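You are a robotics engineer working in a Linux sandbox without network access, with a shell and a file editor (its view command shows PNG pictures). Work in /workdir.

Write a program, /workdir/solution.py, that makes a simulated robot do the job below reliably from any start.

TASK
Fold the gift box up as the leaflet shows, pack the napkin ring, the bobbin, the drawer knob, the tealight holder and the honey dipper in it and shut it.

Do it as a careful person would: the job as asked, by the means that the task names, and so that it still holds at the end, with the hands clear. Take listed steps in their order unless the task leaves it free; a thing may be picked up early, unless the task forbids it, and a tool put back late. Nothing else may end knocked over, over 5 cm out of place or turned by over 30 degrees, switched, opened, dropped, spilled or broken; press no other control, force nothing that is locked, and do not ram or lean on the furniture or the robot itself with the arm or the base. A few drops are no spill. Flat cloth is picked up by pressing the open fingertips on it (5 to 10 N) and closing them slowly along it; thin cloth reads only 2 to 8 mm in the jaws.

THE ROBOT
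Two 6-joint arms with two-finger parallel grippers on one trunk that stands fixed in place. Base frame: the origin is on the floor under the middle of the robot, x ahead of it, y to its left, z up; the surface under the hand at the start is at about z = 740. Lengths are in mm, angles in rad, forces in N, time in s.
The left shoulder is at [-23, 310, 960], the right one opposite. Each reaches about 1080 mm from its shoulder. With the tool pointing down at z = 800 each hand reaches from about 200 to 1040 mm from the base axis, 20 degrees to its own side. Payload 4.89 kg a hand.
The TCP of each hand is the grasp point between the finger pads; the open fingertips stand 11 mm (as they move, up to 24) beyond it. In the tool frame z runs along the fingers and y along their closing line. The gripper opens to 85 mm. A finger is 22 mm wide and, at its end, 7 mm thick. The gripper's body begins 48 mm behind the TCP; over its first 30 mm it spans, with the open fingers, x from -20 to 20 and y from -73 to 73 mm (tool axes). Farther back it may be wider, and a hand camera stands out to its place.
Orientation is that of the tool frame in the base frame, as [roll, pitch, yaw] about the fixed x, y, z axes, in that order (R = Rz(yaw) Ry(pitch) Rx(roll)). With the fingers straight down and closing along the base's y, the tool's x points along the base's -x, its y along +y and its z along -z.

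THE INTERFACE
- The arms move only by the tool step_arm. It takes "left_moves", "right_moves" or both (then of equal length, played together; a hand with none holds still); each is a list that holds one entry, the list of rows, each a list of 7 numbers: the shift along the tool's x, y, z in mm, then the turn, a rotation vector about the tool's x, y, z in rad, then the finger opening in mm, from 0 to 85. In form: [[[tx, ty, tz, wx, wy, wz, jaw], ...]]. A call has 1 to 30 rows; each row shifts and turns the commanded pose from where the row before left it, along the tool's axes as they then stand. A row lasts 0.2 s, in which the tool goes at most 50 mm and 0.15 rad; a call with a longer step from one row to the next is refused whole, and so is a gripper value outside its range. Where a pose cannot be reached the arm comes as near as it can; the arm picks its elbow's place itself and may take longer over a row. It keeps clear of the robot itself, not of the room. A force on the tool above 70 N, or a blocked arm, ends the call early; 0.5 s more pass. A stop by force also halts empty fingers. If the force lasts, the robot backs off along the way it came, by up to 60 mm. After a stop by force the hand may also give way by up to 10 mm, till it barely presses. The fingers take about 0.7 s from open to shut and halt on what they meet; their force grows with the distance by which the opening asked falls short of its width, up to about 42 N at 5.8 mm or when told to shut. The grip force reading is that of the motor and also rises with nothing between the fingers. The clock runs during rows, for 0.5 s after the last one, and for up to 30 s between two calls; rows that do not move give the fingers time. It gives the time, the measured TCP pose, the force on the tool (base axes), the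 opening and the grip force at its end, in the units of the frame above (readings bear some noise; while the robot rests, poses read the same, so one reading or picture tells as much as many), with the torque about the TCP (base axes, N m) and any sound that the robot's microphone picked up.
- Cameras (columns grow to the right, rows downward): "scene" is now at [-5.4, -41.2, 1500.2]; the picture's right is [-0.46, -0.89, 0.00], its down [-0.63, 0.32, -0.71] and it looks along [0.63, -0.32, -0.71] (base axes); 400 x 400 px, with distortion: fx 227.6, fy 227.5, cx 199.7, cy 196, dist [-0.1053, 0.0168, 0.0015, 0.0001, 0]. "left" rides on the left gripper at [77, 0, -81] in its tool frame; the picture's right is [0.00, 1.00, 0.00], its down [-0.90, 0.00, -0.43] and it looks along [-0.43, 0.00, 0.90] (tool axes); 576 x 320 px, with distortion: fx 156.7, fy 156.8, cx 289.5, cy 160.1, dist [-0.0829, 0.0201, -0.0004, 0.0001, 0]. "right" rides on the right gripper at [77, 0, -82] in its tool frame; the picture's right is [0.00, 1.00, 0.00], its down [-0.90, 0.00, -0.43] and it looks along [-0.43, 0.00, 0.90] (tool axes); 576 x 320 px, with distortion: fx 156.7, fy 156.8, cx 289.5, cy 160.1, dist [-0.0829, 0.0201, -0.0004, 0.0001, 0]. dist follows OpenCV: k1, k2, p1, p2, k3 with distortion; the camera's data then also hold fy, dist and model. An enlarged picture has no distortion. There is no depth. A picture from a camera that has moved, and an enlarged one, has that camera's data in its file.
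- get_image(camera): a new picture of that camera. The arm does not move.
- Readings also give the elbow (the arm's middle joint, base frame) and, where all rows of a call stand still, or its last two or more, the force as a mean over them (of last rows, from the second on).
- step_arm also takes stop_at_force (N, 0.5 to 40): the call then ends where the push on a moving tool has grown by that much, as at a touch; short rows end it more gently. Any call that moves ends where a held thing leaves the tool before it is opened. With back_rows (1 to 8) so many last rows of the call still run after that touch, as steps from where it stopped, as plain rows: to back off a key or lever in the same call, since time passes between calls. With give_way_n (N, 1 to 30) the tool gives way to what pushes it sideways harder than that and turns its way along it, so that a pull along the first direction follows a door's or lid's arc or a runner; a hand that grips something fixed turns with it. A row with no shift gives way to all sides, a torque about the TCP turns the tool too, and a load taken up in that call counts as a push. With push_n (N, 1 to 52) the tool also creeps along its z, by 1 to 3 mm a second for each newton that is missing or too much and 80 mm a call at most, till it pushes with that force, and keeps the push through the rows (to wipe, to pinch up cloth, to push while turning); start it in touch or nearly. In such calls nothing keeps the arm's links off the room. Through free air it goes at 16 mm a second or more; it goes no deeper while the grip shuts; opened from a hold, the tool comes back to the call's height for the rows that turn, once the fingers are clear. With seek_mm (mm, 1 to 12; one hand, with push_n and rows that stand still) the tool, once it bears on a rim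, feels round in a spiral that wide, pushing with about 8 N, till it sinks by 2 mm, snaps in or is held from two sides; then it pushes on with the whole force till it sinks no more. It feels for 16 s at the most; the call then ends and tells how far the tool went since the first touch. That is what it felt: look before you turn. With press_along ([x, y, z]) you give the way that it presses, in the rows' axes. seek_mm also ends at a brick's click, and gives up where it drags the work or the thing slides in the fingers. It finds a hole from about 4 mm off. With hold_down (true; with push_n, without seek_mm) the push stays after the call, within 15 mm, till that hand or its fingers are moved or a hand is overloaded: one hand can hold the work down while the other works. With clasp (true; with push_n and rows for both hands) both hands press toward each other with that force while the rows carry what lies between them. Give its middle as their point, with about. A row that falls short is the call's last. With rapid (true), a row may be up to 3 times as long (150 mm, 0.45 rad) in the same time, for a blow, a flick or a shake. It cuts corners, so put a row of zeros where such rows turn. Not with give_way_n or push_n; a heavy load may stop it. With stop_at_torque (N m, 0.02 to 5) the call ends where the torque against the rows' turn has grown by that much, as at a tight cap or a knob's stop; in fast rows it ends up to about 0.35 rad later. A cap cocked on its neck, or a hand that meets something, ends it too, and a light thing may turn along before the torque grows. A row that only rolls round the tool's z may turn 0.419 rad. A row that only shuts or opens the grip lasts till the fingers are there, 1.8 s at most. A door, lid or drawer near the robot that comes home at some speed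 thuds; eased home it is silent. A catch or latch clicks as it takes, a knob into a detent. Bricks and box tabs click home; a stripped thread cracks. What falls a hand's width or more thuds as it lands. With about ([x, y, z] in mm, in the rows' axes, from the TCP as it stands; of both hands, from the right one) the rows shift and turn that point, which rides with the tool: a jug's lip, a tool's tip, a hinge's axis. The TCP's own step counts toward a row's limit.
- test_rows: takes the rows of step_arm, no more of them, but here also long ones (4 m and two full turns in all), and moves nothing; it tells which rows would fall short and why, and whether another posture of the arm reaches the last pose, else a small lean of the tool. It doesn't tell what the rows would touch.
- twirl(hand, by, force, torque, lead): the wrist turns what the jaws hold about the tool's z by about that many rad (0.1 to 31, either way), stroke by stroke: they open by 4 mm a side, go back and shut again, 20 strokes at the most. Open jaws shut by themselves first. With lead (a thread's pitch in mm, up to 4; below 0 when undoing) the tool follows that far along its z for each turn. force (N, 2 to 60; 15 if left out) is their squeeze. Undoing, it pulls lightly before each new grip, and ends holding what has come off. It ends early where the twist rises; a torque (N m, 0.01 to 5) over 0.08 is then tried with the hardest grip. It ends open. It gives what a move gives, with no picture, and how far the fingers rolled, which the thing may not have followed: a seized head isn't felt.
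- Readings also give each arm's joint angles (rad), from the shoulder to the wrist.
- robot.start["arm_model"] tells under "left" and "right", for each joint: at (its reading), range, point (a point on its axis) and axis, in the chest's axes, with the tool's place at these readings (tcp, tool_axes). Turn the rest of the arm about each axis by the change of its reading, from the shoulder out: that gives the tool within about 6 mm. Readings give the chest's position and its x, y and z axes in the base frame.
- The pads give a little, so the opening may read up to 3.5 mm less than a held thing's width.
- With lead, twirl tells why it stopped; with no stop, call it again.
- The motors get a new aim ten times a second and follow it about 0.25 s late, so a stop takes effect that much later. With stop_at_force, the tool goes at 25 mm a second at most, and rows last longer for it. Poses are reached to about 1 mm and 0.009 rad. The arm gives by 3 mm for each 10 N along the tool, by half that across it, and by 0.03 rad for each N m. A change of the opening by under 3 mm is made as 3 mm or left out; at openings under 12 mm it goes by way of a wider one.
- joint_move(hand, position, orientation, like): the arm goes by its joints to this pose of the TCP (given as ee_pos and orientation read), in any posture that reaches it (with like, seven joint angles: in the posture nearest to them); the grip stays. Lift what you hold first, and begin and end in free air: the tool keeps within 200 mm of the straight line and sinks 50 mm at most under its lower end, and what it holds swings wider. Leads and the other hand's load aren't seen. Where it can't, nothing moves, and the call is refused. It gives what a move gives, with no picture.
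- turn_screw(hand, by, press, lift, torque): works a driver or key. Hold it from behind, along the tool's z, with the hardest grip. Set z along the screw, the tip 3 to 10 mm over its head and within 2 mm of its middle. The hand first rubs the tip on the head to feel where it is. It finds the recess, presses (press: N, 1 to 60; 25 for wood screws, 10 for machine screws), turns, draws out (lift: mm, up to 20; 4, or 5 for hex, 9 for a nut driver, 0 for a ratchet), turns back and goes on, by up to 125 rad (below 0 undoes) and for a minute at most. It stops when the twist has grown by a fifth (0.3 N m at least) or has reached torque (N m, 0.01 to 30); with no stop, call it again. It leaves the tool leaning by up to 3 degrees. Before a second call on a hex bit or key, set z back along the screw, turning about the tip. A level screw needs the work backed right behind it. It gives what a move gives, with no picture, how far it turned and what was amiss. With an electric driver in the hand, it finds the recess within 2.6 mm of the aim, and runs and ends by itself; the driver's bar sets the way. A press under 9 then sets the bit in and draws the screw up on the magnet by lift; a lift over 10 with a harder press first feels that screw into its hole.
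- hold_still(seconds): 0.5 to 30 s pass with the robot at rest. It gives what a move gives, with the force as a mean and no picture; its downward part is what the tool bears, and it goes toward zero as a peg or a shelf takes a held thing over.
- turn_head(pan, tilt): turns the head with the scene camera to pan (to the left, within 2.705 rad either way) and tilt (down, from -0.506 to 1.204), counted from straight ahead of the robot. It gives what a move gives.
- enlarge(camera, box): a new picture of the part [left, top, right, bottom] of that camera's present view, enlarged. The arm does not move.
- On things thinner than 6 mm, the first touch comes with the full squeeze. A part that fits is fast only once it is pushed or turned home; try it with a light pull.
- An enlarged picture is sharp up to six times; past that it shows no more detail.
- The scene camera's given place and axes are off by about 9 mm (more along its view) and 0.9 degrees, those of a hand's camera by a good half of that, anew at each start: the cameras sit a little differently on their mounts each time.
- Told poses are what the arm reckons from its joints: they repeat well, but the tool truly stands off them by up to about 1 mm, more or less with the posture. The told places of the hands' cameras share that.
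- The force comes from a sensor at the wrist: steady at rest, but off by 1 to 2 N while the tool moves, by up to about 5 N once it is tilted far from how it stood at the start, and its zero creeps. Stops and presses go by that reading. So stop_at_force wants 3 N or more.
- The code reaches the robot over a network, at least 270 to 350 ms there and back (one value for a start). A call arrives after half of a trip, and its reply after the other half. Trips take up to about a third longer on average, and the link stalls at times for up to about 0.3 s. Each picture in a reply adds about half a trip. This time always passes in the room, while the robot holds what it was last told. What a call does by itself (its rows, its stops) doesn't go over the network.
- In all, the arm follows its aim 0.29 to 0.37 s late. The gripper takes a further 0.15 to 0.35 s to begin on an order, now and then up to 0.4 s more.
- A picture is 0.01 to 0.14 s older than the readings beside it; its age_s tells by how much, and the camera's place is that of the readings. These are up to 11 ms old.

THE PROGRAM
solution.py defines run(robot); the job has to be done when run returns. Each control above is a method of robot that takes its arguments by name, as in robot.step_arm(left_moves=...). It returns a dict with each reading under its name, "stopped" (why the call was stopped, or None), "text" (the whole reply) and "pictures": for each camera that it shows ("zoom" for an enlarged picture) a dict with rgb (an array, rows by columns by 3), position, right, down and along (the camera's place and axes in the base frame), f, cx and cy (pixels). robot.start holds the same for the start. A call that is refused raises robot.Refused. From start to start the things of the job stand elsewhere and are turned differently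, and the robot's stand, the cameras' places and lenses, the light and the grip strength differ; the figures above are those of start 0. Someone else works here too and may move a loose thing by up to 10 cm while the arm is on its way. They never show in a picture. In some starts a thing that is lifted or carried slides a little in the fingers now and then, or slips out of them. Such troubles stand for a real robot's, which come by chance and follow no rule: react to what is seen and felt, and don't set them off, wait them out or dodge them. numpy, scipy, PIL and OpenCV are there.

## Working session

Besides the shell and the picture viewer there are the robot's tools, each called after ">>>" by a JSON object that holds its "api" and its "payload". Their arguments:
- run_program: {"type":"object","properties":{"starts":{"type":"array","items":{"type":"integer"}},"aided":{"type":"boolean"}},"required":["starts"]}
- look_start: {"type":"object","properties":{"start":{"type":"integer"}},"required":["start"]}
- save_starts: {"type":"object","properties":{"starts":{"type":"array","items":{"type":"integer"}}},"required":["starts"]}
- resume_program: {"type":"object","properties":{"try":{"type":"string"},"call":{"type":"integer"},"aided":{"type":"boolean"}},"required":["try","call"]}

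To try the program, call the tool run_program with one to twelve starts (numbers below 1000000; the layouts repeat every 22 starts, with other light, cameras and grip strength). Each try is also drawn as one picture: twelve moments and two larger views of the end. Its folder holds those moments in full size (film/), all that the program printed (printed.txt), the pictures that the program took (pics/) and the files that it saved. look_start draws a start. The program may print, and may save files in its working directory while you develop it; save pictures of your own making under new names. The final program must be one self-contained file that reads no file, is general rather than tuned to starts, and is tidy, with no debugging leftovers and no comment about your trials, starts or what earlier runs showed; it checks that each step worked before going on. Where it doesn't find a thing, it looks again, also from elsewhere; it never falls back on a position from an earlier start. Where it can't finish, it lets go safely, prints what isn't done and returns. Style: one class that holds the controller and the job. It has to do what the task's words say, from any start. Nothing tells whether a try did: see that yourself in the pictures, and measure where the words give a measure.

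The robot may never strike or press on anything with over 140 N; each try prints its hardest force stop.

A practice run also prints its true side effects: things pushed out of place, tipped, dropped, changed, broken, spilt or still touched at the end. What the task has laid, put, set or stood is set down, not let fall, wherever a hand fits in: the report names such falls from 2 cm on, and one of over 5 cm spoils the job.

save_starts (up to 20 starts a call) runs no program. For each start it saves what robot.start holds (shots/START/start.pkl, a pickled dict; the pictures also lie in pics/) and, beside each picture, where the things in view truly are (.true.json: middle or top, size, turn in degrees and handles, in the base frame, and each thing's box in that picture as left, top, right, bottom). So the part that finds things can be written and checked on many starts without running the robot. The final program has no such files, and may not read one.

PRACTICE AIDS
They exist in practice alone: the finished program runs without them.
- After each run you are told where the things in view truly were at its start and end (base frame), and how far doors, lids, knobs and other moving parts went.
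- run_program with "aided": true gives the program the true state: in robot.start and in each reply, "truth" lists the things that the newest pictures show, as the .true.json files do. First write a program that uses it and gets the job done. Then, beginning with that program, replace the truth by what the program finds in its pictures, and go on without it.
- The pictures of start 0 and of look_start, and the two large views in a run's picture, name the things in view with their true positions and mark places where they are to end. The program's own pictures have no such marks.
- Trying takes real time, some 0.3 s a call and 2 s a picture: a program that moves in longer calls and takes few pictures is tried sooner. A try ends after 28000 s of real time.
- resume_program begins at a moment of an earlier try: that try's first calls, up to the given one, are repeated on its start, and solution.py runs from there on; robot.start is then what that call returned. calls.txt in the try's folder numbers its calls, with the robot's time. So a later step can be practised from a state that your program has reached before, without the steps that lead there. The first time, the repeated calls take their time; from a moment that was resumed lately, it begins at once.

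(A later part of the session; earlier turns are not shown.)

>>> {"api": "run_program", "payload": {"starts": [100,101,102,103,104,105,106,107,108,109,110,111]}}

```text
start 100: the program ran to its end; ended at 892 s after 332 calls; force stops 0; side effects: none; picture: runs/088_start100/film.png
truly, at the start (base frame, mm): gift box middle [692.0, 354.0, 741.0], turned 82.0 degrees; napkin ring middle [913.0, 176.0, 751.0], turned -137.0 degrees; gift box inside top [691.0, 354.0, 743.0], turned 82.0 degrees; bobbin middle [1064.0, 129.0, 752.0], turned 169.0 degrees; drawer knob middle [1000.0, 214.0, 752.0], turned -65.0 degrees; tealight holder middle [770.0, 136.0, 751.0], turned -68.0 degrees; honey dipper middle [847.0, 30.0, 751.0], turned 84.0 degrees; gift box back wall middle [568.0, 371.0, 741.0], turned to -0.0 degrees (shut 90.0, open 0.0); gift box right back ear middle [585.0, 491.0, 741.0], turned to 0.0 degrees (shut 90.0, open 0.0); gift box lid middle [448.0, 388.0, 741.0], turned to 0.0 degrees (shut 90.0, open 0.0); gift box right lid wing middle [460.0, 498.0, 741.0], turned to 0.0 degrees (shut 90.0, open 0.0); gift box left back ear middle [552.0, 252.0, 741.0], turned to 0.0 degrees (shut 90.0, open 0.0); gift box right side middle [709.0, 474.0, 741.0], turned to 0.0 degrees (shut 90.0, open 0.0); gift box left lid wing middle [430.0, 279.0, 741.0], turned to 0.0 degrees (shut 90.0, open 0.0); gift box left side middle [676.0, 235.0, 741.0], turned to 0.0 degrees (shut 90.0, open 0.0); gift box lid flap middle [334.0, 404.0, 741.0], turned to 0.0 degrees (shut 90.0, open 0.0)
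truly, at the end (base frame, mm): gift box middle [623.0, 257.0, 741.0], turned 45.0 degrees; napkin ring middle [645.0, 297.0, 754.0], turned -151.0 degrees; gift box inside top [621.0, 258.0, 743.0], turned 45.0 degrees; bobbin middle [633.0, 222.0, 755.0], turned -48.0 degrees; drawer knob middle [675.0, 253.0, 755.0], turned -140.0 degrees; tealight holder middle [581.0, 228.0, 754.0], turned -70.0 degrees; honey dipper middle [571.0, 303.0, 754.0], turned 45.0 degrees
truly, parts that move: gift box back wall turns from 90 (shut) to 0 (open) degrees: -0 at the start, -0 to 90.5 on the way, 87.5 at the end; gift box right back ear turns from 90 (shut) to 0 (open) degrees: 0 at the start, -78.9 to 157.2 on the way, 89.4 at the end; gift box lid turns from 90 (shut) to 0 (open) degrees: 0 at the start, -0.2 to 93.9 on the way, 93.9 at the end; gift box right lid wing turns from 90 (shut) to 0 (open) degrees: 0 at the start, 0 to 172 on the way, 96.2 at the end; gift box left back ear turns from 90 (shut) to 0 (open) degrees: 0 at the start, -74.6 to 159 on the way, 89.4 at the end; gift box right side turns from 90 (shut) to 0 (open) degrees: 0 at the start, 0 to 161 on the way, 89.1 at the end; gift box left lid wing turns from 90 (shut) to 0 (open) degrees: 0 at the start, 0 to 172 on the way, 96.9 at the end; gift box left side turns from 90 (shut) to 0 (open) degrees: 0 at the start, 0 to 159.6 on the way, 90 at the end
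The box is folded, packed and shut.

start 101: the program ran to its end; ended at 933 s after 349 calls; force stops 0; side effects: none; picture: runs/088_start101/film.png
truly, at the start (base frame, mm): gift box middle [781.0, 449.0, 741.0], turned 50.0 degrees; napkin ring middle [1017.0, 197.0, 751.0], turned 178.0 degrees; gift box inside top [779.0, 450.0, 743.0], turned 50.0 degrees; bobbin middle [850.0, 183.0, 752.0], turned -176.0 degrees; drawer knob middle [933.0, 96.0, 752.0], turned -35.0 degrees; tealight holder middle [929.0, 225.0, 751.0], turned 41.0 degrees; honey dipper middle [732.0, 158.0, 751.0], turned -172.0 degrees; gift box left back ear middle [607.0, 437.0, 741.0], turned to 0.0 degrees (shut 90.0, open 0.0); gift box left lid wing middle [518.0, 524.0, 741.0], turned to 0.0 degrees (shut 90.0, open 0.0); gift box left side middle [703.0, 356.0, 741.0], turned to 0.0 degrees (shut 90.0, open 0.0); gift box back wall middle [684.0, 530.0, 741.0], turned to -0.0 degrees (shut 90.0, open 0.0); gift box lid middle [592.0, 607.0, 741.0], turned to 0.0 degrees (shut 90.0, open 0.0); gift box lid flap middle [503.0, 681.0, 741.0], turned to 0.0 degrees (shut 90.0, open 0.0); gift box left front ear middle [801.0, 275.0, 741.0], turned to -0.0 degrees (shut 90.0, open 0.0); gift box right lid wing middle [660.0, 694.0, 741.0], turned to 0.0 degrees (shut 90.0, open 0.0); gift box right back ear middle [762.0, 622.0, 741.0], turned to 0.0 degrees (shut 90.0, open 0.0)
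truly, at the end (base frame, mm): gift box middle [614.0, 260.0, 741.0], turned 44.0 degrees; napkin ring middle [636.0, 299.0, 754.0], turned -78.0 degrees; gift box inside top [612.0, 261.0, 743.0], turned 44.0 degrees; bobbin middle [627.0, 205.0, 755.0], turned 135.0 degrees; drawer knob middle [668.0, 257.0, 755.0], turned -51.0 degrees; tealight holder middle [579.0, 236.0, 754.0], turned 25.0 degrees; honey dipper middle [568.0, 310.0, 754.0], turned -136.0 degrees
truly, parts that move: gift box left back ear turns from 90 (shut) to 0 (open) degrees: 0 at the start, -76.6 to 160.3 on the way, 89.4 at the end; gift box left lid wing turns from 90 (shut) to 0 (open) degrees: 0 at the start, 0 to 172 on the way, 97.9 at the end; gift box left side turns from 90 (shut) to 0 (open) degrees: 0 at the start, 0 to 160.2 on the way, 89.3 at the end; gift box back wall turns from 90 (shut) to 0 (open) degrees: -0 at the start, -0 to 90.5 on the way, 87.7 at the end; gift box lid turns from 90 (shut) to 0 (open) degrees: 0 at the start, -1.5 to 93.1 on the way, 93.1 at the end; gift box lid flap turns from 90 (shut) to 0 (open) degrees: 0 at the start, 0 to 130.5 on the way, 86.7 at the end; gift box left front ear turns from 90 (shut) to 0 (open) degrees: -0 at the start, -76.6 to 141.1 on the way, 89.6 at the end; gift box right lid wing turns from 90 (shut) to 0 (open) degrees: 0 at the start, 0 to 172 on the way, 97.1 at the end
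The box is folded, packed and shut.

start 102: the program ran to its end; ended at 951 s after 353 calls; force stops 0; side effects: none; picture: runs/088_start102/film.png
truly, at the start (base frame, mm): gift box middle [633.0, 432.0, 741.0], turned 60.0 degrees; napkin ring middle [1027.0, 235.0, 751.0], turned -63.0 degrees; gift box inside top [632.0, 433.0, 743.0], turned 60.0 degrees; bobbin middle [885.0, 328.0, 752.0], turned -61.0 degrees; drawer knob middle [873.0, 232.0, 752.0], turned -9.0 degrees; tealight holder middle [970.0, 123.0, 751.0], turned -143.0 degrees; honey dipper middle [828.0, 108.0, 751.0], turned -54.0 degrees; gift box back wall middle [524.0, 495.0, 741.0], turned to -0.0 degrees (shut 90.0, open 0.0); gift box lid middle [420.0, 555.0, 741.0], turned to 0.0 degrees (shut 90.0, open 0.0); gift box left back ear middle [465.0, 390.0, 741.0], turned to 0.0 degrees (shut 90.0, open 0.0); gift box left lid wing middle [362.0, 461.0, 741.0], turned to 0.0 degrees (shut 90.0, open 0.0); gift box right back ear middle [585.0, 599.0, 741.0], turned to 0.0 degrees (shut 90.0, open 0.0); gift box right lid wing middle [472.0, 653.0, 741.0], turned to 0.0 degrees (shut 90.0, open 0.0); gift box left side middle [573.0, 328.0, 741.0], turned to 0.0 degrees (shut 90.0, open 0.0); gift box lid flap middle [319.0, 613.0, 741.0], turned to 0.0 degrees (shut 90.0, open 0.0); gift box right side middle [693.0, 537.0, 741.0], turned to 0.0 degrees (shut 90.0, open 0.0)
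truly, at the end (base frame, mm): gift box middle [599.0, 270.0, 741.0], turned 43.0 degrees; napkin ring middle [622.0, 310.0, 754.0], turned -38.0 degrees; gift box inside top [598.0, 271.0, 743.0], turned 43.0 degrees; bobbin middle [607.0, 218.0, 755.0], turned -107.0 degrees; honey dipper middle [556.0, 322.0, 754.0], turned -137.0 degrees; gift box right back ear middle [583.0, 390.0, 766.0], turned to 89.5 degrees (shut 90.0, open 0.0); gift box back wall middle [529.0, 345.0, 766.0], turned to 88.7 degrees (shut 90.0, open 0.0)
truly, parts that move: gift box back wall turns from 90 (shut) to 0 (open) degrees: -0 at the start, -0 to 90.5 on the way, 88.7 at the end; gift box lid turns from 90 (shut) to 0 (open) degrees: 0 at the start, -1.6 to 91.7 on the way, 91.7 at the end; gift box left back ear turns from 90 (shut) to 0 (open) degrees: 0 at the start, -76.3 to 158.1 on the way, 89.5 at the end; gift box left lid wing turns from 90 (shut) to 0 (open) degrees: 0 at the start, 0 to 172 on the way, 98.1 at the end; gift box right back ear turns from 90 (shut) to 0 (open) degrees: 0 at the start, -78.9 to 159.7 on the way, 89.5 at the end; gift box right lid wing turns from 90 (shut) to 0 (open) degrees: 0 at the start, 0 to 172 on the way, 97.3 at the end; gift box left side turns from 90 (shut) to 0 (open) degrees: 0 at the start, 0 to 160.1 on the way, 89.2 at the end; gift box lid flap turns from 90 (shut) to 0 (open) degrees: 0 at the start, 0 to 130.4 on the way, 88.2 at the end
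The box is folded, packed and shut.

start 103: the program ran to its end; ended at 792 s after 310 calls; force stops 0; side effects: none; picture: runs/088_start103/film.png
truly, at the start (base frame, mm): gift box middle [572.0, -210.0, 741.0], turned 2.0 degrees; napkin ring middle [588.0, -507.0, 751.0], turned -19.0 degrees; gift box inside top [572.0, -208.0, 743.0], turned 2.0 degrees; bobbin middle [582.0, -606.0, 752.0], turned -6.0 degrees; drawer knob middle [480.0, -468.0, 752.0], turned -158.0 degrees; tealight holder middle [787.0, -406.0, 751.0], turned -83.0 degrees; honey dipper middle [879.0, -550.0, 751.0], turned -16.0 degrees; gift box lid middle [563.0, 36.0, 741.0], turned to 0.0 degrees (shut 90.0, open 0.0); gift box back wall middle [567.0, -84.0, 741.0], turned to -0.0 degrees (shut 90.0, open 0.0); gift box left lid wing middle [452.0, 35.0, 741.0], turned to 0.0 degrees (shut 90.0, open 0.0); gift box right lid wing middle [673.0, 44.0, 741.0], turned to 0.0 degrees (shut 90.0, open 0.0); gift box left back ear middle [447.0, -90.0, 741.0], turned to 0.0 degrees (shut 90.0, open 0.0); gift box right back ear middle [688.0, -80.0, 741.0], turned to 0.0 degrees (shut 90.0, open 0.0); gift box inner wall middle [579.0, -390.0, 741.0], turned to 0.0 degrees (shut 90.0, open 0.0); gift box left front ear middle [457.0, -342.0, 741.0], turned to -0.0 degrees (shut 90.0, open 0.0); gift box lid flap middle [558.0, 152.0, 741.0], turned to 0.0 degrees (shut 90.0, open 0.0)
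truly, at the end (base frame, mm): gift box middle [504.0, -151.0, 741.0], turned -3.0 degrees; napkin ring middle [547.0, -140.0, 754.0], turned 38.0 degrees; gift box inside top [504.0, -149.0, 743.0], turned -3.0 degrees; bobbin middle [472.0, -198.0, 755.0], turned 111.0 degrees; drawer knob middle [540.0, -198.0, 755.0], turned -87.0 degrees; tealight holder middle [456.0, -142.0, 754.0], turned -41.0 degrees; honey dipper middle [506.0, -85.0, 754.0], turned -3.0 degrees; vane middle [495.0, 483.0, 768.0], turned -90.0 degrees; vane middle [551.0, 483.0, 768.0], turned -90.0 degrees; vane hub middle [520.0, 655.0, 749.0], turned -90.0 degrees; vane middle [607.0, 483.0, 768.0], turned -90.0 degrees; candle middle [653.0, 625.0, 776.0], turned -90.0 degrees
truly, parts that move: gift box lid turns from 90 (shut) to 0 (open) degrees: 0 at the start, -2.2 to 93.1 on the way, 93.1 at the end; gift box back wall turns from 90 (shut) to 0 (open) degrees: -0 at the start, -0 to 90.5 on the way, 87.4 at the end; gift box left lid wing turns from 90 (shut) to 0 (open) degrees: 0 at the start, 0 to 172 on the way, 96.3 at the end; gift box right lid wing turns from 90 (shut) to 0 (open) degrees: 0 at the start, 0 to 172 on the way, 96.7 at the end; gift box left back ear turns from 90 (shut) to 0 (open) degrees: 0 at the start, -74.5 to 159 on the way, 89.4 at the end; gift box right back ear turns from 90 (shut) to 0 (open) degrees: 0 at the start, -78 to 157.8 on the way, 89.4 at the end; gift box inner wall turns from 90 (shut) to 0 (open) degrees: 0 at the start, 0 to 110.2 on the way, 88.5 at the end; gift box left front ear turns from 90 (shut) to 0 (open) degrees: -0 at the start, -74.6 to 144.5 on the way, 89.6 at the end
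The box is folded, packed and shut.

start 104: the program ran to its end; ended at 921 s after 338 calls; force stops 0; side effects: none; picture: runs/088_start104/film.png
truly, at the start (base frame, mm): gift box middle [746.0, 207.0, 741.0], turned 53.0 degrees; napkin ring middle [1022.0, 186.0, 751.0], turned 85.0 degrees; gift box inside top [744.0, 208.0, 743.0], turned 53.0 degrees; bobbin middle [881.0, 124.0, 755.0], turned 32.0 degrees; drawer knob middle [991.0, 92.0, 752.0], turned -140.0 degrees; tealight holder middle [1112.0, 269.0, 751.0], turned -147.0 degrees; honey dipper middle [843.0, 25.0, 752.0], turned -35.0 degrees; gift box right lid wing middle [612.0, 445.0, 741.0], turned to 0.0 degrees (shut 90.0, open 0.0); gift box right back ear middle [717.0, 378.0, 741.0], turned to 0.0 degrees (shut 90.0, open 0.0); gift box lid middle [548.0, 354.0, 741.0], turned to 0.0 degrees (shut 90.0, open 0.0); gift box back wall middle [645.0, 282.0, 741.0], turned to -0.0 degrees (shut 90.0, open 0.0); box leaflet middle [919.0, 573.0, 873.0], turned -45.0 degrees; gift box right side middle [818.0, 304.0, 741.0], turned to 0.0 degrees (shut 90.0, open 0.0); gift box lid flap middle [455.0, 423.0, 741.0], turned to 0.0 degrees (shut 90.0, open 0.0); gift box left lid wing middle [479.0, 267.0, 741.0], turned to 0.0 degrees (shut 90.0, open 0.0); gift box left side middle [674.0, 110.0, 741.0], turned to 0.0 degrees (shut 90.0, open 0.0)
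truly, at the end (base frame, mm): gift box middle [616.0, 247.0, 741.0], turned 42.0 degrees; gift box inside top [615.0, 248.0, 743.0], turned 42.0 degrees; bobbin middle [625.0, 188.0, 755.0], turned -31.0 degrees; drawer knob middle [671.0, 239.0, 755.0], turned -8.0 degrees; tealight holder middle [593.0, 244.0, 754.0], turned -75.0 degrees; honey dipper middle [570.0, 297.0, 754.0], turned -138.0 degrees
truly, parts that move: gift box right lid wing turns from 90 (shut) to 0 (open) degrees: 0 at the start, 0 to 172 on the way, 97 at the end; gift box right back ear turns from 90 (shut) to 0 (open) degrees: 0 at the start, -78.9 to 155.9 on the way, 89.6 at the end; gift box lid turns from 90 (shut) to 0 (open) degrees: 0 at the start, -1.5 to 92.3 on the way, 92.3 at the end; gift box back wall turns from 90 (shut) to 0 (open) degrees: -0 at the start, -0 to 90.5 on the way, 89.6 at the end; gift box right side turns from 90 (shut) to 0 (open) degrees: 0 at the start, 0 to 161.1 on the way, 89.1 at the end; gift box lid flap turns from 90 (shut) to 0 (open) degrees: 0 at the start, 0 to 130.1 on the way, 87.8 at the end; gift box left lid wing turns from 90 (shut) to 0 (open) degrees: 0 at the start, 0 to 172 on the way, 98.3 at the end; gift box left side turns from 90 (shut) to 0 (open) degrees: 0 at the start, 0 to 159.6 on the way, 89.6 at the end
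The box is folded, packed and shut.

start 105: the program ran to its end; ended at 823 s after 319 calls; force stops 0; side effects: none; picture: runs/088_start105/film.png
truly, at the start (base frame, mm): gift box middle [662.0, 376.0, 742.0], turned 51.0 degrees; napkin ring middle [960.0, 247.0, 751.0], turned 22.0 degrees; gift box inside top [661.0, 377.0, 743.0], turned 51.0 degrees; bobbin middle [921.0, 340.0, 752.0], turned 7.0 degrees; drawer knob middle [1027.0, 325.0, 752.0], turned -66.0 degrees; tealight holder middle [728.0, 102.0, 751.0], turned 20.0 degrees; honey dipper middle [893.0, 103.0, 751.0], turned -42.0 degrees; gift box right back ear middle [639.0, 548.0, 742.0], turned to -0.0 degrees (shut 90.0, open 0.0); gift box back wall middle [564.0, 455.0, 742.0], turned to -0.1 degrees (shut 90.0, open 0.0); gift box right lid wing middle [536.0, 618.0, 741.0], turned to 0.0 degrees (shut 90.0, open 0.0); gift box lid middle [469.0, 530.0, 741.0], turned to 0.1 degrees (shut 90.0, open 0.0); gift box right side middle [737.0, 470.0, 742.0], turned to -0.0 degrees (shut 90.0, open 0.0); gift box left back ear middle [489.0, 360.0, 742.0], turned to -0.0 degrees (shut 90.0, open 0.0); gift box left lid wing middle [398.0, 445.0, 741.0], turned to 0.0 degrees (shut 90.0, open 0.0); gift box lid flap middle [379.0, 602.0, 741.0], turned to -0.0 degrees (shut 90.0, open 0.0); gift box left side middle [587.0, 282.0, 742.0], turned to -0.0 degrees (shut 90.0, open 0.0)
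truly, at the end (base frame, mm): gift box middle [603.0, 274.0, 741.0], turned 44.0 degrees; gift box inside top [602.0, 275.0, 743.0], turned 44.0 degrees; bobbin middle [614.0, 218.0, 755.0], turned -39.0 degrees; drawer knob middle [657.0, 268.0, 755.0], turned -79.0 degrees; tealight holder middle [569.0, 256.0, 754.0], turned -11.0 degrees; honey dipper middle [555.0, 319.0, 754.0], turned 44.0 degrees; gift box right back ear middle [585.0, 393.0, 766.0], turned to 89.6 degrees (shut 90.0, open 0.0); gift box back wall middle [532.0, 347.0, 766.0], turned to 87.6 degrees (shut 90.0, open 0.0)
truly, parts that move: gift box right back ear turns from 90 (shut) to 0 (open) degrees: -0 at the start, -78.9 to 158 on the way, 89.6 at the end; gift box back wall turns from 90 (shut) to 0 (open) degrees: -0.1 at the start, -0.1 to 90.5 on the way, 87.6 at the end; gift box right lid wing turns from 90 (shut) to 0 (open) degrees: 0 at the start, 0 to 172 on the way, 95.8 at the end; gift box lid turns from 90 (shut) to 0 (open) degrees: 0.1 at the start, -1.5 to 94.3 on the way, 94.3 at the end; gift box right side turns from 90 (shut) to 0 (open) degrees: -0 at the start, -0 to 161 on the way, 89 at the end; gift box left back ear turns from 90 (shut) to 0 (open) degrees: -0 at the start, -74.6 to 161 on the way, 89.4 at the end; gift box left lid wing turns from 90 (shut) to 0 (open) degrees: 0 at the start, 0 to 172 on the way, 96.6 at the end; gift box lid flap turns from 90 (shut) to 0 (open) degrees: -0 at the start, -0 to 131 on the way, 85.5 at the end
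The box is folded, packed and shut.

start 106: the program ran to its end; ended at 891 s after 340 calls; force stops 0; side effects: none; picture: runs/088_start106/film.png
truly, at the start (base frame, mm): gift box middle [618.0, 467.0, 742.0], turned 20.0 degrees; napkin ring middle [702.0, 125.0, 751.0], turned 5.0 degrees; gift box inside top [618.0, 469.0, 743.0], turned 20.0 degrees; bobbin middle [884.0, 40.0, 752.0], turned -78.0 degrees; drawer knob middle [1004.0, 130.0, 752.0], turned -110.0 degrees; tealight holder middle [934.0, 199.0, 751.0], turned 149.0 degrees; honey dipper middle [867.0, 348.0, 751.0], turned 51.0 degrees; gift box back wall middle [576.0, 585.0, 742.0], turned to -0.1 degrees (shut 90.0, open 0.0); gift box left back ear middle [463.0, 544.0, 742.0], turned to -0.0 degrees (shut 90.0, open 0.0); gift box left side middle [505.0, 426.0, 742.0], turned to -0.0 degrees (shut 90.0, open 0.0); gift box right back ear middle [689.0, 626.0, 742.0], turned to -0.0 degrees (shut 90.0, open 0.0); gift box lid middle [535.0, 699.0, 741.0], turned to 0.1 degrees (shut 90.0, open 0.0); gift box right side middle [732.0, 508.0, 742.0], turned to -0.0 degrees (shut 90.0, open 0.0); gift box left lid wing middle [430.0, 664.0, 741.0], turned to 0.0 degrees (shut 90.0, open 0.0); gift box right lid wing middle [638.0, 739.0, 741.0], turned to 0.0 degrees (shut 90.0, open 0.0); gift box front wall middle [661.0, 349.0, 742.0], turned to -0.0 degrees (shut 90.0, open 0.0)
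truly, at the end (base frame, mm): gift box middle [583.0, 277.0, 741.0], turned 43.0 degrees; napkin ring middle [603.0, 317.0, 754.0], turned -9.0 degrees; gift box inside top [582.0, 279.0, 743.0], turned 43.0 degrees; bobbin middle [594.0, 224.0, 755.0], turned -111.0 degrees; honey dipper middle [535.0, 325.0, 754.0], turned 43.0 degrees; gift box right back ear middle [567.0, 397.0, 766.0], turned to 89.5 degrees (shut 90.0, open 0.0); gift box back wall middle [514.0, 352.0, 766.0], turned to 88.3 degrees (shut 90.0, open 0.0)
truly, parts that move: gift box back wall turns from 90 (shut) to 0 (open) degrees: -0.1 at the start, -0.1 to 90.5 on the way, 88.3 at the end; gift box left back ear turns from 90 (shut) to 0 (open) degrees: -0 at the start, -75.7 to 157.1 on the way, 89.5 at the end; gift box left side turns from 90 (shut) to 0 (open) degrees: -0 at the start, -0 to 159.9 on the way, 89.6 at the end; gift box right back ear turns from 90 (shut) to 0 (open) degrees: -0 at the start, -78.9 to 160.1 on the way, 89.5 at the end; gift box lid turns from 90 (shut) to 0 (open) degrees: 0.1 at the start, -1.6 to 92 on the way, 92 at the end; gift box right side turns from 90 (shut) to 0 (open) degrees: -0 at the start, -0 to 161.2 on the way, 89.1 at the end; gift box left lid wing turns from 90 (shut) to 0 (open) degrees: 0 at the start, 0 to 172 on the way, 97.6 at the end; gift box right lid wing turns from 90 (shut) to 0 (open) degrees: 0 at the start, 0 to 172 on the way, 96.9 at the end
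The box is folded, packed and shut.

start 107: the program ran to its end; ended at 818 s after 319 calls; force stops 0; side effects: none; picture: runs/088_start107/film.png
truly, at the start (base frame, mm): gift box middle [698.0, -213.0, 741.0], turned -2.0 degrees; napkin ring middle [707.0, -514.0, 751.0], turned 175.0 degrees; gift box inside top [698.0, -212.0, 743.0], turned -2.0 degrees; bobbin middle [540.0, -464.0, 752.0], turned -68.0 degrees; drawer knob middle [754.0, -591.0, 752.0], turned 63.0 degrees; tealight holder middle [793.0, -505.0, 751.0], turned 171.0 degrees; honey dipper middle [880.0, -387.0, 751.0], turned 97.0 degrees; gift box left back ear middle [582.0, -84.0, 741.0], turned to 0.0 degrees (shut 90.0, open 0.0); gift box left side middle [578.0, -209.0, 741.0], turned to 0.0 degrees (shut 90.0, open 0.0); gift box left lid wing middle [596.0, 40.0, 741.0], turned to 0.0 degrees (shut 90.0, open 0.0); gift box back wall middle [703.0, -88.0, 741.0], turned to -0.0 degrees (shut 90.0, open 0.0); gift box lid middle [707.0, 33.0, 741.0], turned to 0.0 degrees (shut 90.0, open 0.0); gift box left front ear middle [573.0, -336.0, 741.0], turned to -0.0 degrees (shut 90.0, open 0.0); gift box lid flap middle [711.0, 149.0, 741.0], turned to 0.0 degrees (shut 90.0, open 0.0); gift box front wall middle [694.0, -339.0, 741.0], turned to -0.0 degrees (shut 90.0, open 0.0); gift box right back ear middle [823.0, -93.0, 741.0], turned to 0.0 degrees (shut 90.0, open 0.0)
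truly, at the end (base frame, mm): gift box middle [574.0, -145.0, 741.0], turned 2.0 degrees; napkin ring middle [612.0, -131.0, 754.0], turned -109.0 degrees; gift box inside top [574.0, -143.0, 743.0], turned 2.0 degrees; bobbin middle [545.0, -189.0, 755.0], turned -110.0 degrees; drawer knob middle [613.0, -187.0, 755.0], turned 154.0 degrees; tealight holder middle [527.0, -140.0, 754.0], turned -141.0 degrees; vane middle [545.0, 483.0, 768.0], turned -90.0 degrees; vane middle [601.0, 483.0, 768.0], turned -90.0 degrees; vane hub middle [570.0, 655.0, 749.0], turned -90.0 degrees; vane middle [657.0, 483.0, 768.0], turned -90.0 degrees
truly, parts that move: gift box left back ear turns from 90 (shut) to 0 (open) degrees: 0 at the start, -73.6 to 160.6 on the way, 89.4 at the end; gift box left side turns from 90 (shut) to 0 (open) degrees: 0 at the start, 0 to 159.3 on the way, 89.4 at the end; gift box left lid wing turns from 90 (shut) to 0 (open) degrees: 0 at the start, 0 to 172 on the way, 97.7 at the end; gift box back wall turns from 90 (shut) to 0 (open) degrees: -0 at the start, -0 to 90.5 on the way, 87.5 at the end; gift box lid turns from 90 (shut) to 0 (open) degrees: 0 at the start, -1.9 to 93.5 on the way, 93.5 at the end; gift box left front ear turns from 90 (shut) to 0 (open) degrees: -0 at the start, -73.6 to 142.9 on the way, 89.6 at the end; gift box lid flap turns from 90 (shut) to 0 (open) degrees: 0 at the start, 0 to 129.9 on the way, 86.2 at the end; gift box front wall turns from 90 (shut) to 0 (open) degrees: -0 at the start, -0 to 92.4 on the way, 89.4 at the end
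The box is folded, packed and shut.

start 108: the program ran to its end; ended at 880 s after 331 calls; force stops 0; side effects: none; picture: runs/088_start108/film.png
truly, at the start (base frame, mm): gift box middle [651.0, 327.0, 741.0], turned 57.0 degrees; napkin ring middle [866.0, 177.0, 751.0], turned -148.0 degrees; gift box inside top [650.0, 328.0, 743.0], turned 57.0 degrees; bobbin middle [923.0, 125.0, 752.0], turned 67.0 degrees; drawer knob middle [1064.0, 164.0, 752.0], turned -166.0 degrees; tealight holder middle [972.0, 196.0, 751.0], turned -174.0 degrees; honey dipper middle [1055.0, 273.0, 751.0], turned -29.0 degrees; gift box back wall middle [546.0, 396.0, 741.0], turned to -0.0 degrees (shut 90.0, open 0.0); gift box right back ear middle [613.0, 497.0, 741.0], turned to 0.0 degrees (shut 90.0, open 0.0); gift box lid middle [445.0, 462.0, 741.0], turned to 0.0 degrees (shut 90.0, open 0.0); gift box right lid wing middle [503.0, 557.0, 741.0], turned to 0.0 degrees (shut 90.0, open 0.0); gift box right side middle [717.0, 428.0, 741.0], turned to 0.0 degrees (shut 90.0, open 0.0); gift box left front ear middle [692.0, 157.0, 741.0], turned to -0.0 degrees (shut 90.0, open 0.0); gift box left back ear middle [480.0, 295.0, 741.0], turned to 0.0 degrees (shut 90.0, open 0.0); gift box left lid wing middle [382.0, 371.0, 741.0], turned to 0.0 degrees (shut 90.0, open 0.0); gift box left side middle [585.0, 226.0, 741.0], turned to 0.0 degrees (shut 90.0, open 0.0)
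truly, at the end (base frame, mm): gift box middle [609.0, 260.0, 741.0], turned 43.0 degrees; gift box inside top [608.0, 261.0, 743.0], turned 43.0 degrees; drawer knob middle [656.0, 264.0, 755.0], turned -33.0 degrees; honey dipper middle [563.0, 311.0, 754.0], turned -137.0 degrees; gift box right back ear middle [592.0, 379.0, 766.0], turned to 89.5 degrees (shut 90.0, open 0.0)
truly, parts that move: gift box back wall turns from 90 (shut) to 0 (open) degrees: -0 at the start, -0 to 90.5 on the way, 87.5 at the end; gift box right back ear turns from 90 (shut) to 0 (open) degrees: 0 at the start, -78.9 to 158.4 on the way, 89.5 at the end; gift box lid turns from 90 (shut) to 0 (open) degrees: 0 at the start, -2 to 94 on the way, 94 at the end; gift box right lid wing turns from 90 (shut) to 0 (open) degrees: 0 at the start, 0 to 172 on the way, 96.6 at the end; gift box right side turns from 90 (shut) to 0 (open) degrees: 0 at the start, 0 to 161 on the way, 89.1 at the end; gift box left front ear turns from 90 (shut) to 0 (open) degrees: -0 at the start, -74.8 to 145.3 on the way, 89.6 at the end; gift box left back ear turns from 90 (shut) to 0 (open) degrees: 0 at the start, -74.8 to 160.3 on the way, 89.5 at the end; gift box left lid wing turns from 90 (shut) to 0 (open) degrees: 0 at the start, 0 to 172 on the way, 97.1 at the end
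The box is folded, packed and shut.

start 109: the program ran to its end; ended at 820 s after 306 calls; force stops 0; side effects: none; picture: runs/088_start109/film.png
truly, at the start (base frame, mm): gift box middle [703.0, 302.0, 741.0], turned 33.0 degrees; napkin ring middle [835.0, 62.0, 751.0], turned -70.0 degrees; gift box inside top [702.0, 303.0, 743.0], turned 33.0 degrees; bobbin middle [1040.0, 184.0, 752.0], turned 117.0 degrees; drawer knob middle [972.0, 322.0, 752.0], turned 37.0 degrees; tealight holder middle [908.0, 397.0, 751.0], turned 89.0 degrees; honey dipper middle [949.0, 127.0, 751.0], turned -150.0 degrees; gift box left back ear middle [533.0, 342.0, 741.0], turned to 0.0 degrees (shut 90.0, open 0.0); gift box left lid wing middle [474.0, 451.0, 741.0], turned to 0.0 degrees (shut 90.0, open 0.0); gift box back wall middle [634.0, 408.0, 741.0], turned to -0.0 degrees (shut 90.0, open 0.0); gift box left side middle [601.0, 237.0, 741.0], turned to 0.0 degrees (shut 90.0, open 0.0); gift box lid middle [569.0, 509.0, 741.0], turned to 0.0 degrees (shut 90.0, open 0.0); gift box lid flap middle [506.0, 606.0, 741.0], turned to 0.0 degrees (shut 90.0, open 0.0); gift box right lid wing middle [660.0, 572.0, 741.0], turned to 0.0 degrees (shut 90.0, open 0.0); gift box right back ear middle [736.0, 473.0, 741.0], turned to 0.0 degrees (shut 90.0, open 0.0); gift box left front ear middle [670.0, 130.0, 741.0], turned to -0.0 degrees (shut 90.0, open 0.0)
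truly, at the end (base frame, mm): gift box middle [652.0, 291.0, 741.0], turned 45.0 degrees; gift box inside top [651.0, 292.0, 743.0], turned 45.0 degrees; bobbin middle [663.0, 235.0, 755.0], turned 65.0 degrees; drawer knob middle [710.0, 281.0, 755.0], turned 51.0 degrees; tealight holder middle [612.0, 270.0, 754.0], turned 149.0 degrees; honey dipper middle [603.0, 342.0, 754.0], turned -135.0 degrees
truly, parts that move: gift box left back ear turns from 90 (shut) to 0 (open) degrees: 0 at the start, -72.8 to 161.1 on the way, 89.4 at the end; gift box left lid wing turns from 90 (shut) to 0 (open) degrees: 0 at the start, 0 to 171.3 on the way, 96.6 at the end; gift box back wall turns from 90 (shut) to 0 (open) degrees: -0 at the start, -0 to 90.5 on the way, 87.5 at the end; gift box left side turns from 90 (shut) to 0 (open) degrees: 0 at the start, 0 to 159 on the way, 89.3 at the end; gift box lid turns from 90 (shut) to 0 (open) degrees: 0 at the start, -1.6 to 93.2 on the way, 93.2 at the end; gift box lid flap turns from 90 (shut) to 0 (open) degrees: 0 at the start, 0 to 131.4 on the way, 86.5 at the end; gift box right lid wing turns from 90 (shut) to 0 (open) degrees: 0 at the start, 0 to 172 on the way, 96.8 at the end; gift box right back ear turns from 90 (shut) to 0 (open) degrees: 0 at the start, -78.9 to 156.9 on the way, 89.4 at the end
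The box is folded, packed and shut.

start 110: the program ran to its end; ended at 786 s after 307 calls; force stops 0; side effects: none; picture: runs/088_start110/film.png
truly, at the start (base frame, mm): gift box middle [631.0, -224.0, 742.0], turned 11.0 degrees; napkin ring middle [700.0, -628.0, 751.0], turned -143.0 degrees; gift box inside top [631.0, -222.0, 743.0], turned 11.0 degrees; bobbin middle [533.0, -509.0, 752.0], turned -94.0 degrees; drawer knob middle [722.0, -516.0, 752.0], turned 5.0 degrees; tealight holder middle [903.0, -484.0, 751.0], turned 19.0 degrees; honey dipper middle [893.0, -601.0, 751.0], turned 82.0 degrees; gift box left back ear middle [489.0, -124.0, 742.0], turned to -0.0 degrees (shut 90.0, open 0.0); gift box left lid wing middle [474.0, 0.0, 741.0], turned to 0.0 degrees (shut 90.0, open 0.0); gift box back wall middle [607.0, -100.0, 742.0], turned to -0.1 degrees (shut 90.0, open 0.0); gift box left front ear middle [537.0, -372.0, 742.0], turned to -0.0 degrees (shut 90.0, open 0.0); gift box lid middle [584.0, 18.0, 741.0], turned to 0.1 degrees (shut 90.0, open 0.0); gift box left side middle [512.0, -247.0, 742.0], turned to -0.0 degrees (shut 90.0, open 0.0); gift box lid flap middle [561.0, 132.0, 741.0], turned to -0.0 degrees (shut 90.0, open 0.0); gift box inner wall middle [666.0, -400.0, 742.0], turned to 0.0 degrees (shut 90.0, open 0.0); gift box wall top middle [660.0, -374.0, 742.0], turned to 0.0 degrees (shut 90.0, open 0.0)
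truly, at the end (base frame, mm): gift box middle [580.0, -159.0, 741.0], turned 0.0 degrees; napkin ring middle [623.0, -147.0, 754.0], turned -158.0 degrees; gift box inside top [580.0, -157.0, 743.0], turned 0.0 degrees; bobbin middle [550.0, -205.0, 755.0], turned -133.0 degrees; drawer knob middle [615.0, -201.0, 755.0], turned 78.0 degrees; tealight holder middle [531.0, -150.0, 754.0], turned 63.0 degrees; honey dipper middle [583.0, -91.0, 754.0], turned -180.0 degrees; vane middle [545.0, 433.0, 768.0], turned -90.0 degrees; vane hub middle [570.0, 605.0, 749.0], turned -90.0 degrees; vane middle [601.0, 433.0, 768.0], turned -90.0 degrees
truly, parts that move: gift box left back ear turns from 90 (shut) to 0 (open) degrees: -0 at the start, -76.4 to 157.7 on the way, 89.5 at the end; gift box left lid wing turns from 90 (shut) to 0 (open) degrees: 0 at the start, 0 to 172 on the way, 98.1 at the end; gift box back wall turns from 90 (shut) to 0 (open) degrees: -0.1 at the start, -0.1 to 90.5 on the way, 88.2 at the end; gift box left front ear turns from 90 (shut) to 0 (open) degrees: -0 at the start, -76.4 to 144.4 on the way, 89.6 at the end; gift box lid turns from 90 (shut) to 0 (open) degrees: 0.1 at the start, -1.9 to 91.7 on the way, 91.7 at the end; gift box left side turns from 90 (shut) to 0 (open) degrees: -0 at the start, -0 to 160.1 on the way, 89.3 at the end; gift box lid flap turns from 90 (shut) to 0 (open) degrees: -0 at the start, -0 to 137.4 on the way, 88 at the end; gift box inner wall turns from 90 (shut) to 0 (open) degrees: 0 at the start, 0 to 110.3 on the way, 88.6 at the end
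The box is folded, packed and shut.

start 111: the program ran to its end; ended at 972 s after 364 calls; force stops 0; side effects: none; picture: runs/088_start111/film.png
truly, at the start (base frame, mm): gift box middle [645.0, 525.0, 742.0], turned 90.0 degrees; napkin ring middle [965.0, 378.0, 751.0], turned -121.0 degrees; gift box inside top [643.0, 525.0, 743.0], turned 90.0 degrees; bobbin middle [815.0, 161.0, 752.0], turned 18.0 degrees; drawer knob middle [1050.0, 190.0, 752.0], turned 20.0 degrees; tealight holder middle [887.0, 342.0, 751.0], turned -85.0 degrees; honey dipper middle [896.0, 135.0, 751.0], turned 70.0 degrees; gift box left lid wing middle [395.0, 416.0, 741.0], turned to 0.0 degrees (shut 90.0, open 0.0); gift box left back ear middle [519.0, 406.0, 742.0], turned to -0.0 degrees (shut 90.0, open 0.0); gift box lid middle [398.0, 527.0, 741.0], turned to 0.1 degrees (shut 90.0, open 0.0); gift box back wall middle [519.0, 526.0, 742.0], turned to -0.1 degrees (shut 90.0, open 0.0); gift box lid flap middle [282.0, 527.0, 741.0], turned to -0.0 degrees (shut 90.0, open 0.0); gift box right lid wing middle [396.0, 638.0, 741.0], turned to 0.0 degrees (shut 90.0, open 0.0); gift box left side middle [644.0, 405.0, 742.0], turned to -0.0 degrees (shut 90.0, open 0.0); gift box right back ear middle [520.0, 647.0, 742.0], turned to -0.0 degrees (shut 90.0, open 0.0); gift box right side middle [645.0, 646.0, 742.0], turned to -0.0 degrees (shut 90.0, open 0.0)
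truly, at the end (base frame, mm): gift box middle [686.0, 336.0, 741.0], turned 46.0 degrees; napkin ring middle [707.0, 377.0, 754.0], turned -105.0 degrees; gift box inside top [685.0, 337.0, 743.0], turned 46.0 degrees; drawer knob middle [745.0, 331.0, 755.0], turned 33.0 degrees; tealight holder middle [647.0, 312.0, 754.0], turned -174.0 degrees; gift box back wall middle [612.0, 406.0, 766.0], turned to 87.9 degrees (shut 90.0, open 0.0)
truly, parts that move: gift box left lid wing turns from 90 (shut) to 0 (open) degrees: 0 at the start, 0 to 169.5 on the way, 94.4 at the end; gift box left back ear turns from 90 (shut) to 0 (open) degrees: -0 at the start, -73.3 to 168.8 on the way, 90.7 at the end; gift box lid turns from 90 (shut) to 0 (open) degrees: 0.1 at the start, -2.1 to 92 on the way, 92 at the end; gift box back wall turns from 90 (shut) to 0 (open) degrees: -0.1 at the start, -0.1 to 90.5 on the way, 87.9 at the end; gift box lid flap turns from 90 (shut) to 0 (open) degrees: -0 at the start, -0 to 128.8 on the way, 87.7 at the end; gift box right lid wing turns from 90 (shut) to 0 (open) degrees: 0 at the start, 0 to 172 on the way, 97.1 at the end; gift box left side turns from 90 (shut) to 0 (open) degrees: -0 at the start, -0 to 159.2 on the way, 90 at the end; gift box right back ear turns from 90 (shut) to 0 (open) degrees: -0 at the start, -78 to 156.8 on the way, 89.4 at the end
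The box is folded, packed and shut.
```

```bash
cd /workdir; cp solution.py src/old/final_088.py; ls runs/088_start100 runs/088_start100/film; cat runs/088*/printed.txt | sort | uniq -c
```

```text
runs/088_start100:
calls.txt
film
film.png
pics
printed.txt
solution.py

runs/088_start100/film:
00_0s.png
01_40s.png
02_65s.png
03_106s.png
04_136s.png
05_200s.png
06_264s.png
07_375s.png
08_469s.png
09_654s.png
10_771s.png
11_892s.png
     12 The box is folded, packed and shut.
```

View /workdir/runs/088_start111/film.png

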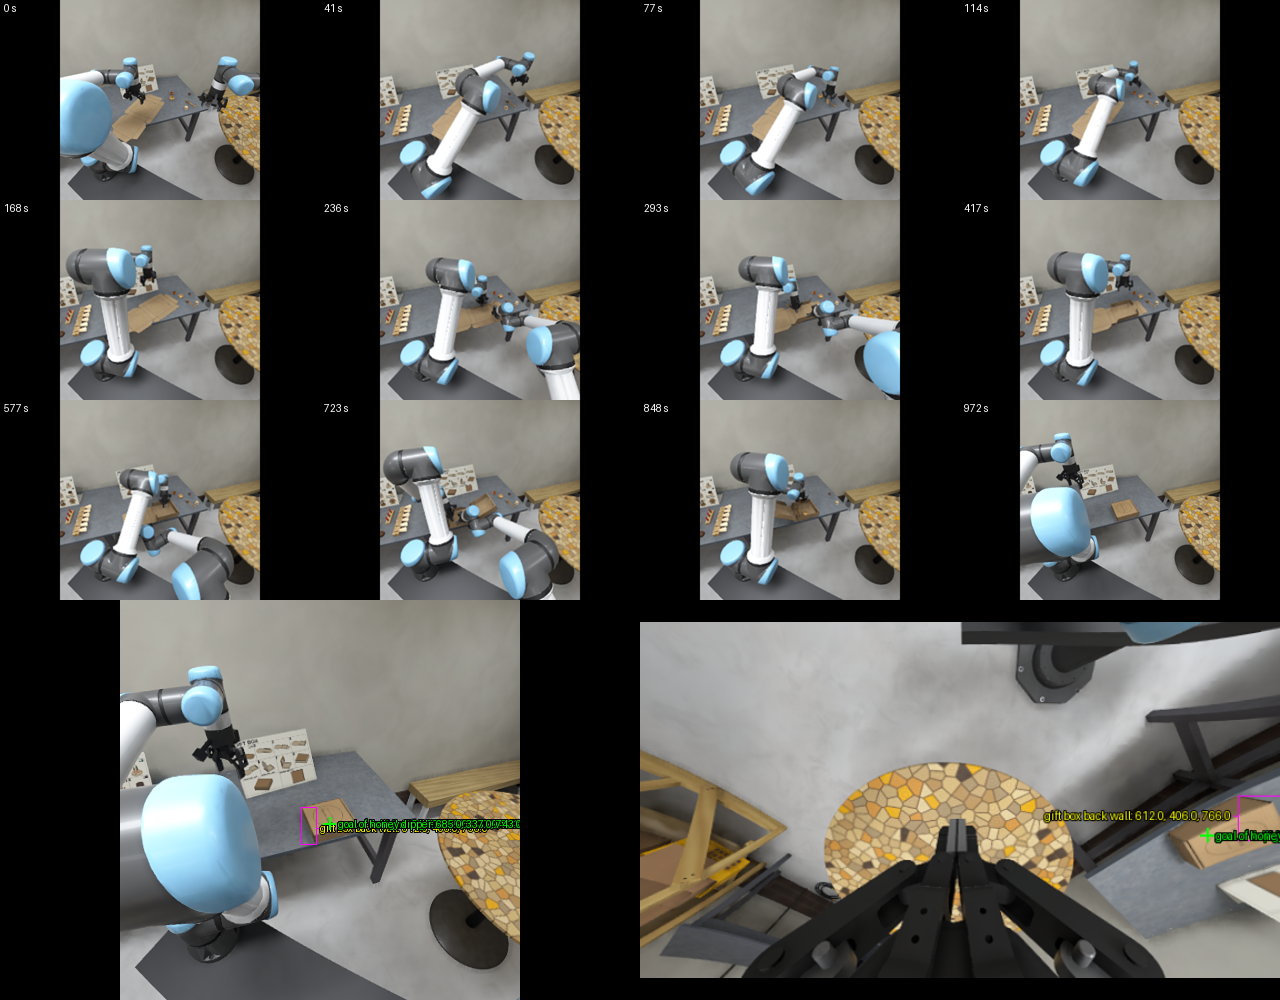

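```bash
cd /workdir; ls runs/088_start111/pics | tail -14; tail -32 runs/088_start111/calls.txt | cut -c1-120; cat > my/ends.py <<'EOF'
import sys,glob,cv2,numpy as np
ims=[]
for d in sorted(glob.glob('/workdir/runs/%s*'%sys.argv[1])):
    z=sorted(f for f in glob.glob(d+'/pics/*zoom*.png'))
    for k in map(int,sys.argv[2].split(',')):
        im=cv2.resize(cv2.imread(z[k]),(460,255),interpolation=cv2.INTER_AREA); cv2.putText(im,d.split('start')[1],(4,16),0,.6,(0,255,255),2); ims.append(im)
ims+=[ims[0]*0]*(-len(ims)%3)
cv2.imwrite('/workdir/my/'+sys.argv[3],np.vstack([np.hstack(ims[i:i+3]) for i in range(0,len(ims),3)]))
EOF
python3 my/ends.py 088 -1 a.png; python3 my/ends.py 088 -5 b.png
```

```text
385_zoom.json
385_zoom.png
395_zoom.json
395_zoom.png
397_zoom.json
397_zoom.png
399_zoom.json
399_zoom.png
402_zoom.json
402_zoom.png
403_zoom.json
403_zoom.png
417_zoom.json
417_zoom.png
333 897.6 s step_arm
334 900.6 s step_arm
335 903.0 s step_arm
336 906.2 s step_arm
337 907.8 s step_arm
338 910.0 s step_arm
339 913.6 s step_arm
340 915.7 s step_arm
341 916.1 s enlarge
342 917.8 s step_arm
343 918.2 s enlarge
344 920.5 s step_arm
345 920.8 s enlarge
346 923.7 s step_arm
347 928.5 s step_arm
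348 928.9 s enlarge
349 929.4 s enlarge
350 931.2 s step_arm
351 938.3 s step_arm
352 941.0 s step_arm
353 943.6 s step_arm
354 944.8 s step_arm
355 948.4 s step_arm
356 952.1 s step_arm
357 954.9 s step_arm
358 958.0 s step_arm
359 960.0 s step_arm
360 961.2 s step_arm
361 966.2 s step_arm
362 966.6 s enlarge
363 969.1 s step_arm
364 971.8 s step_arm
```

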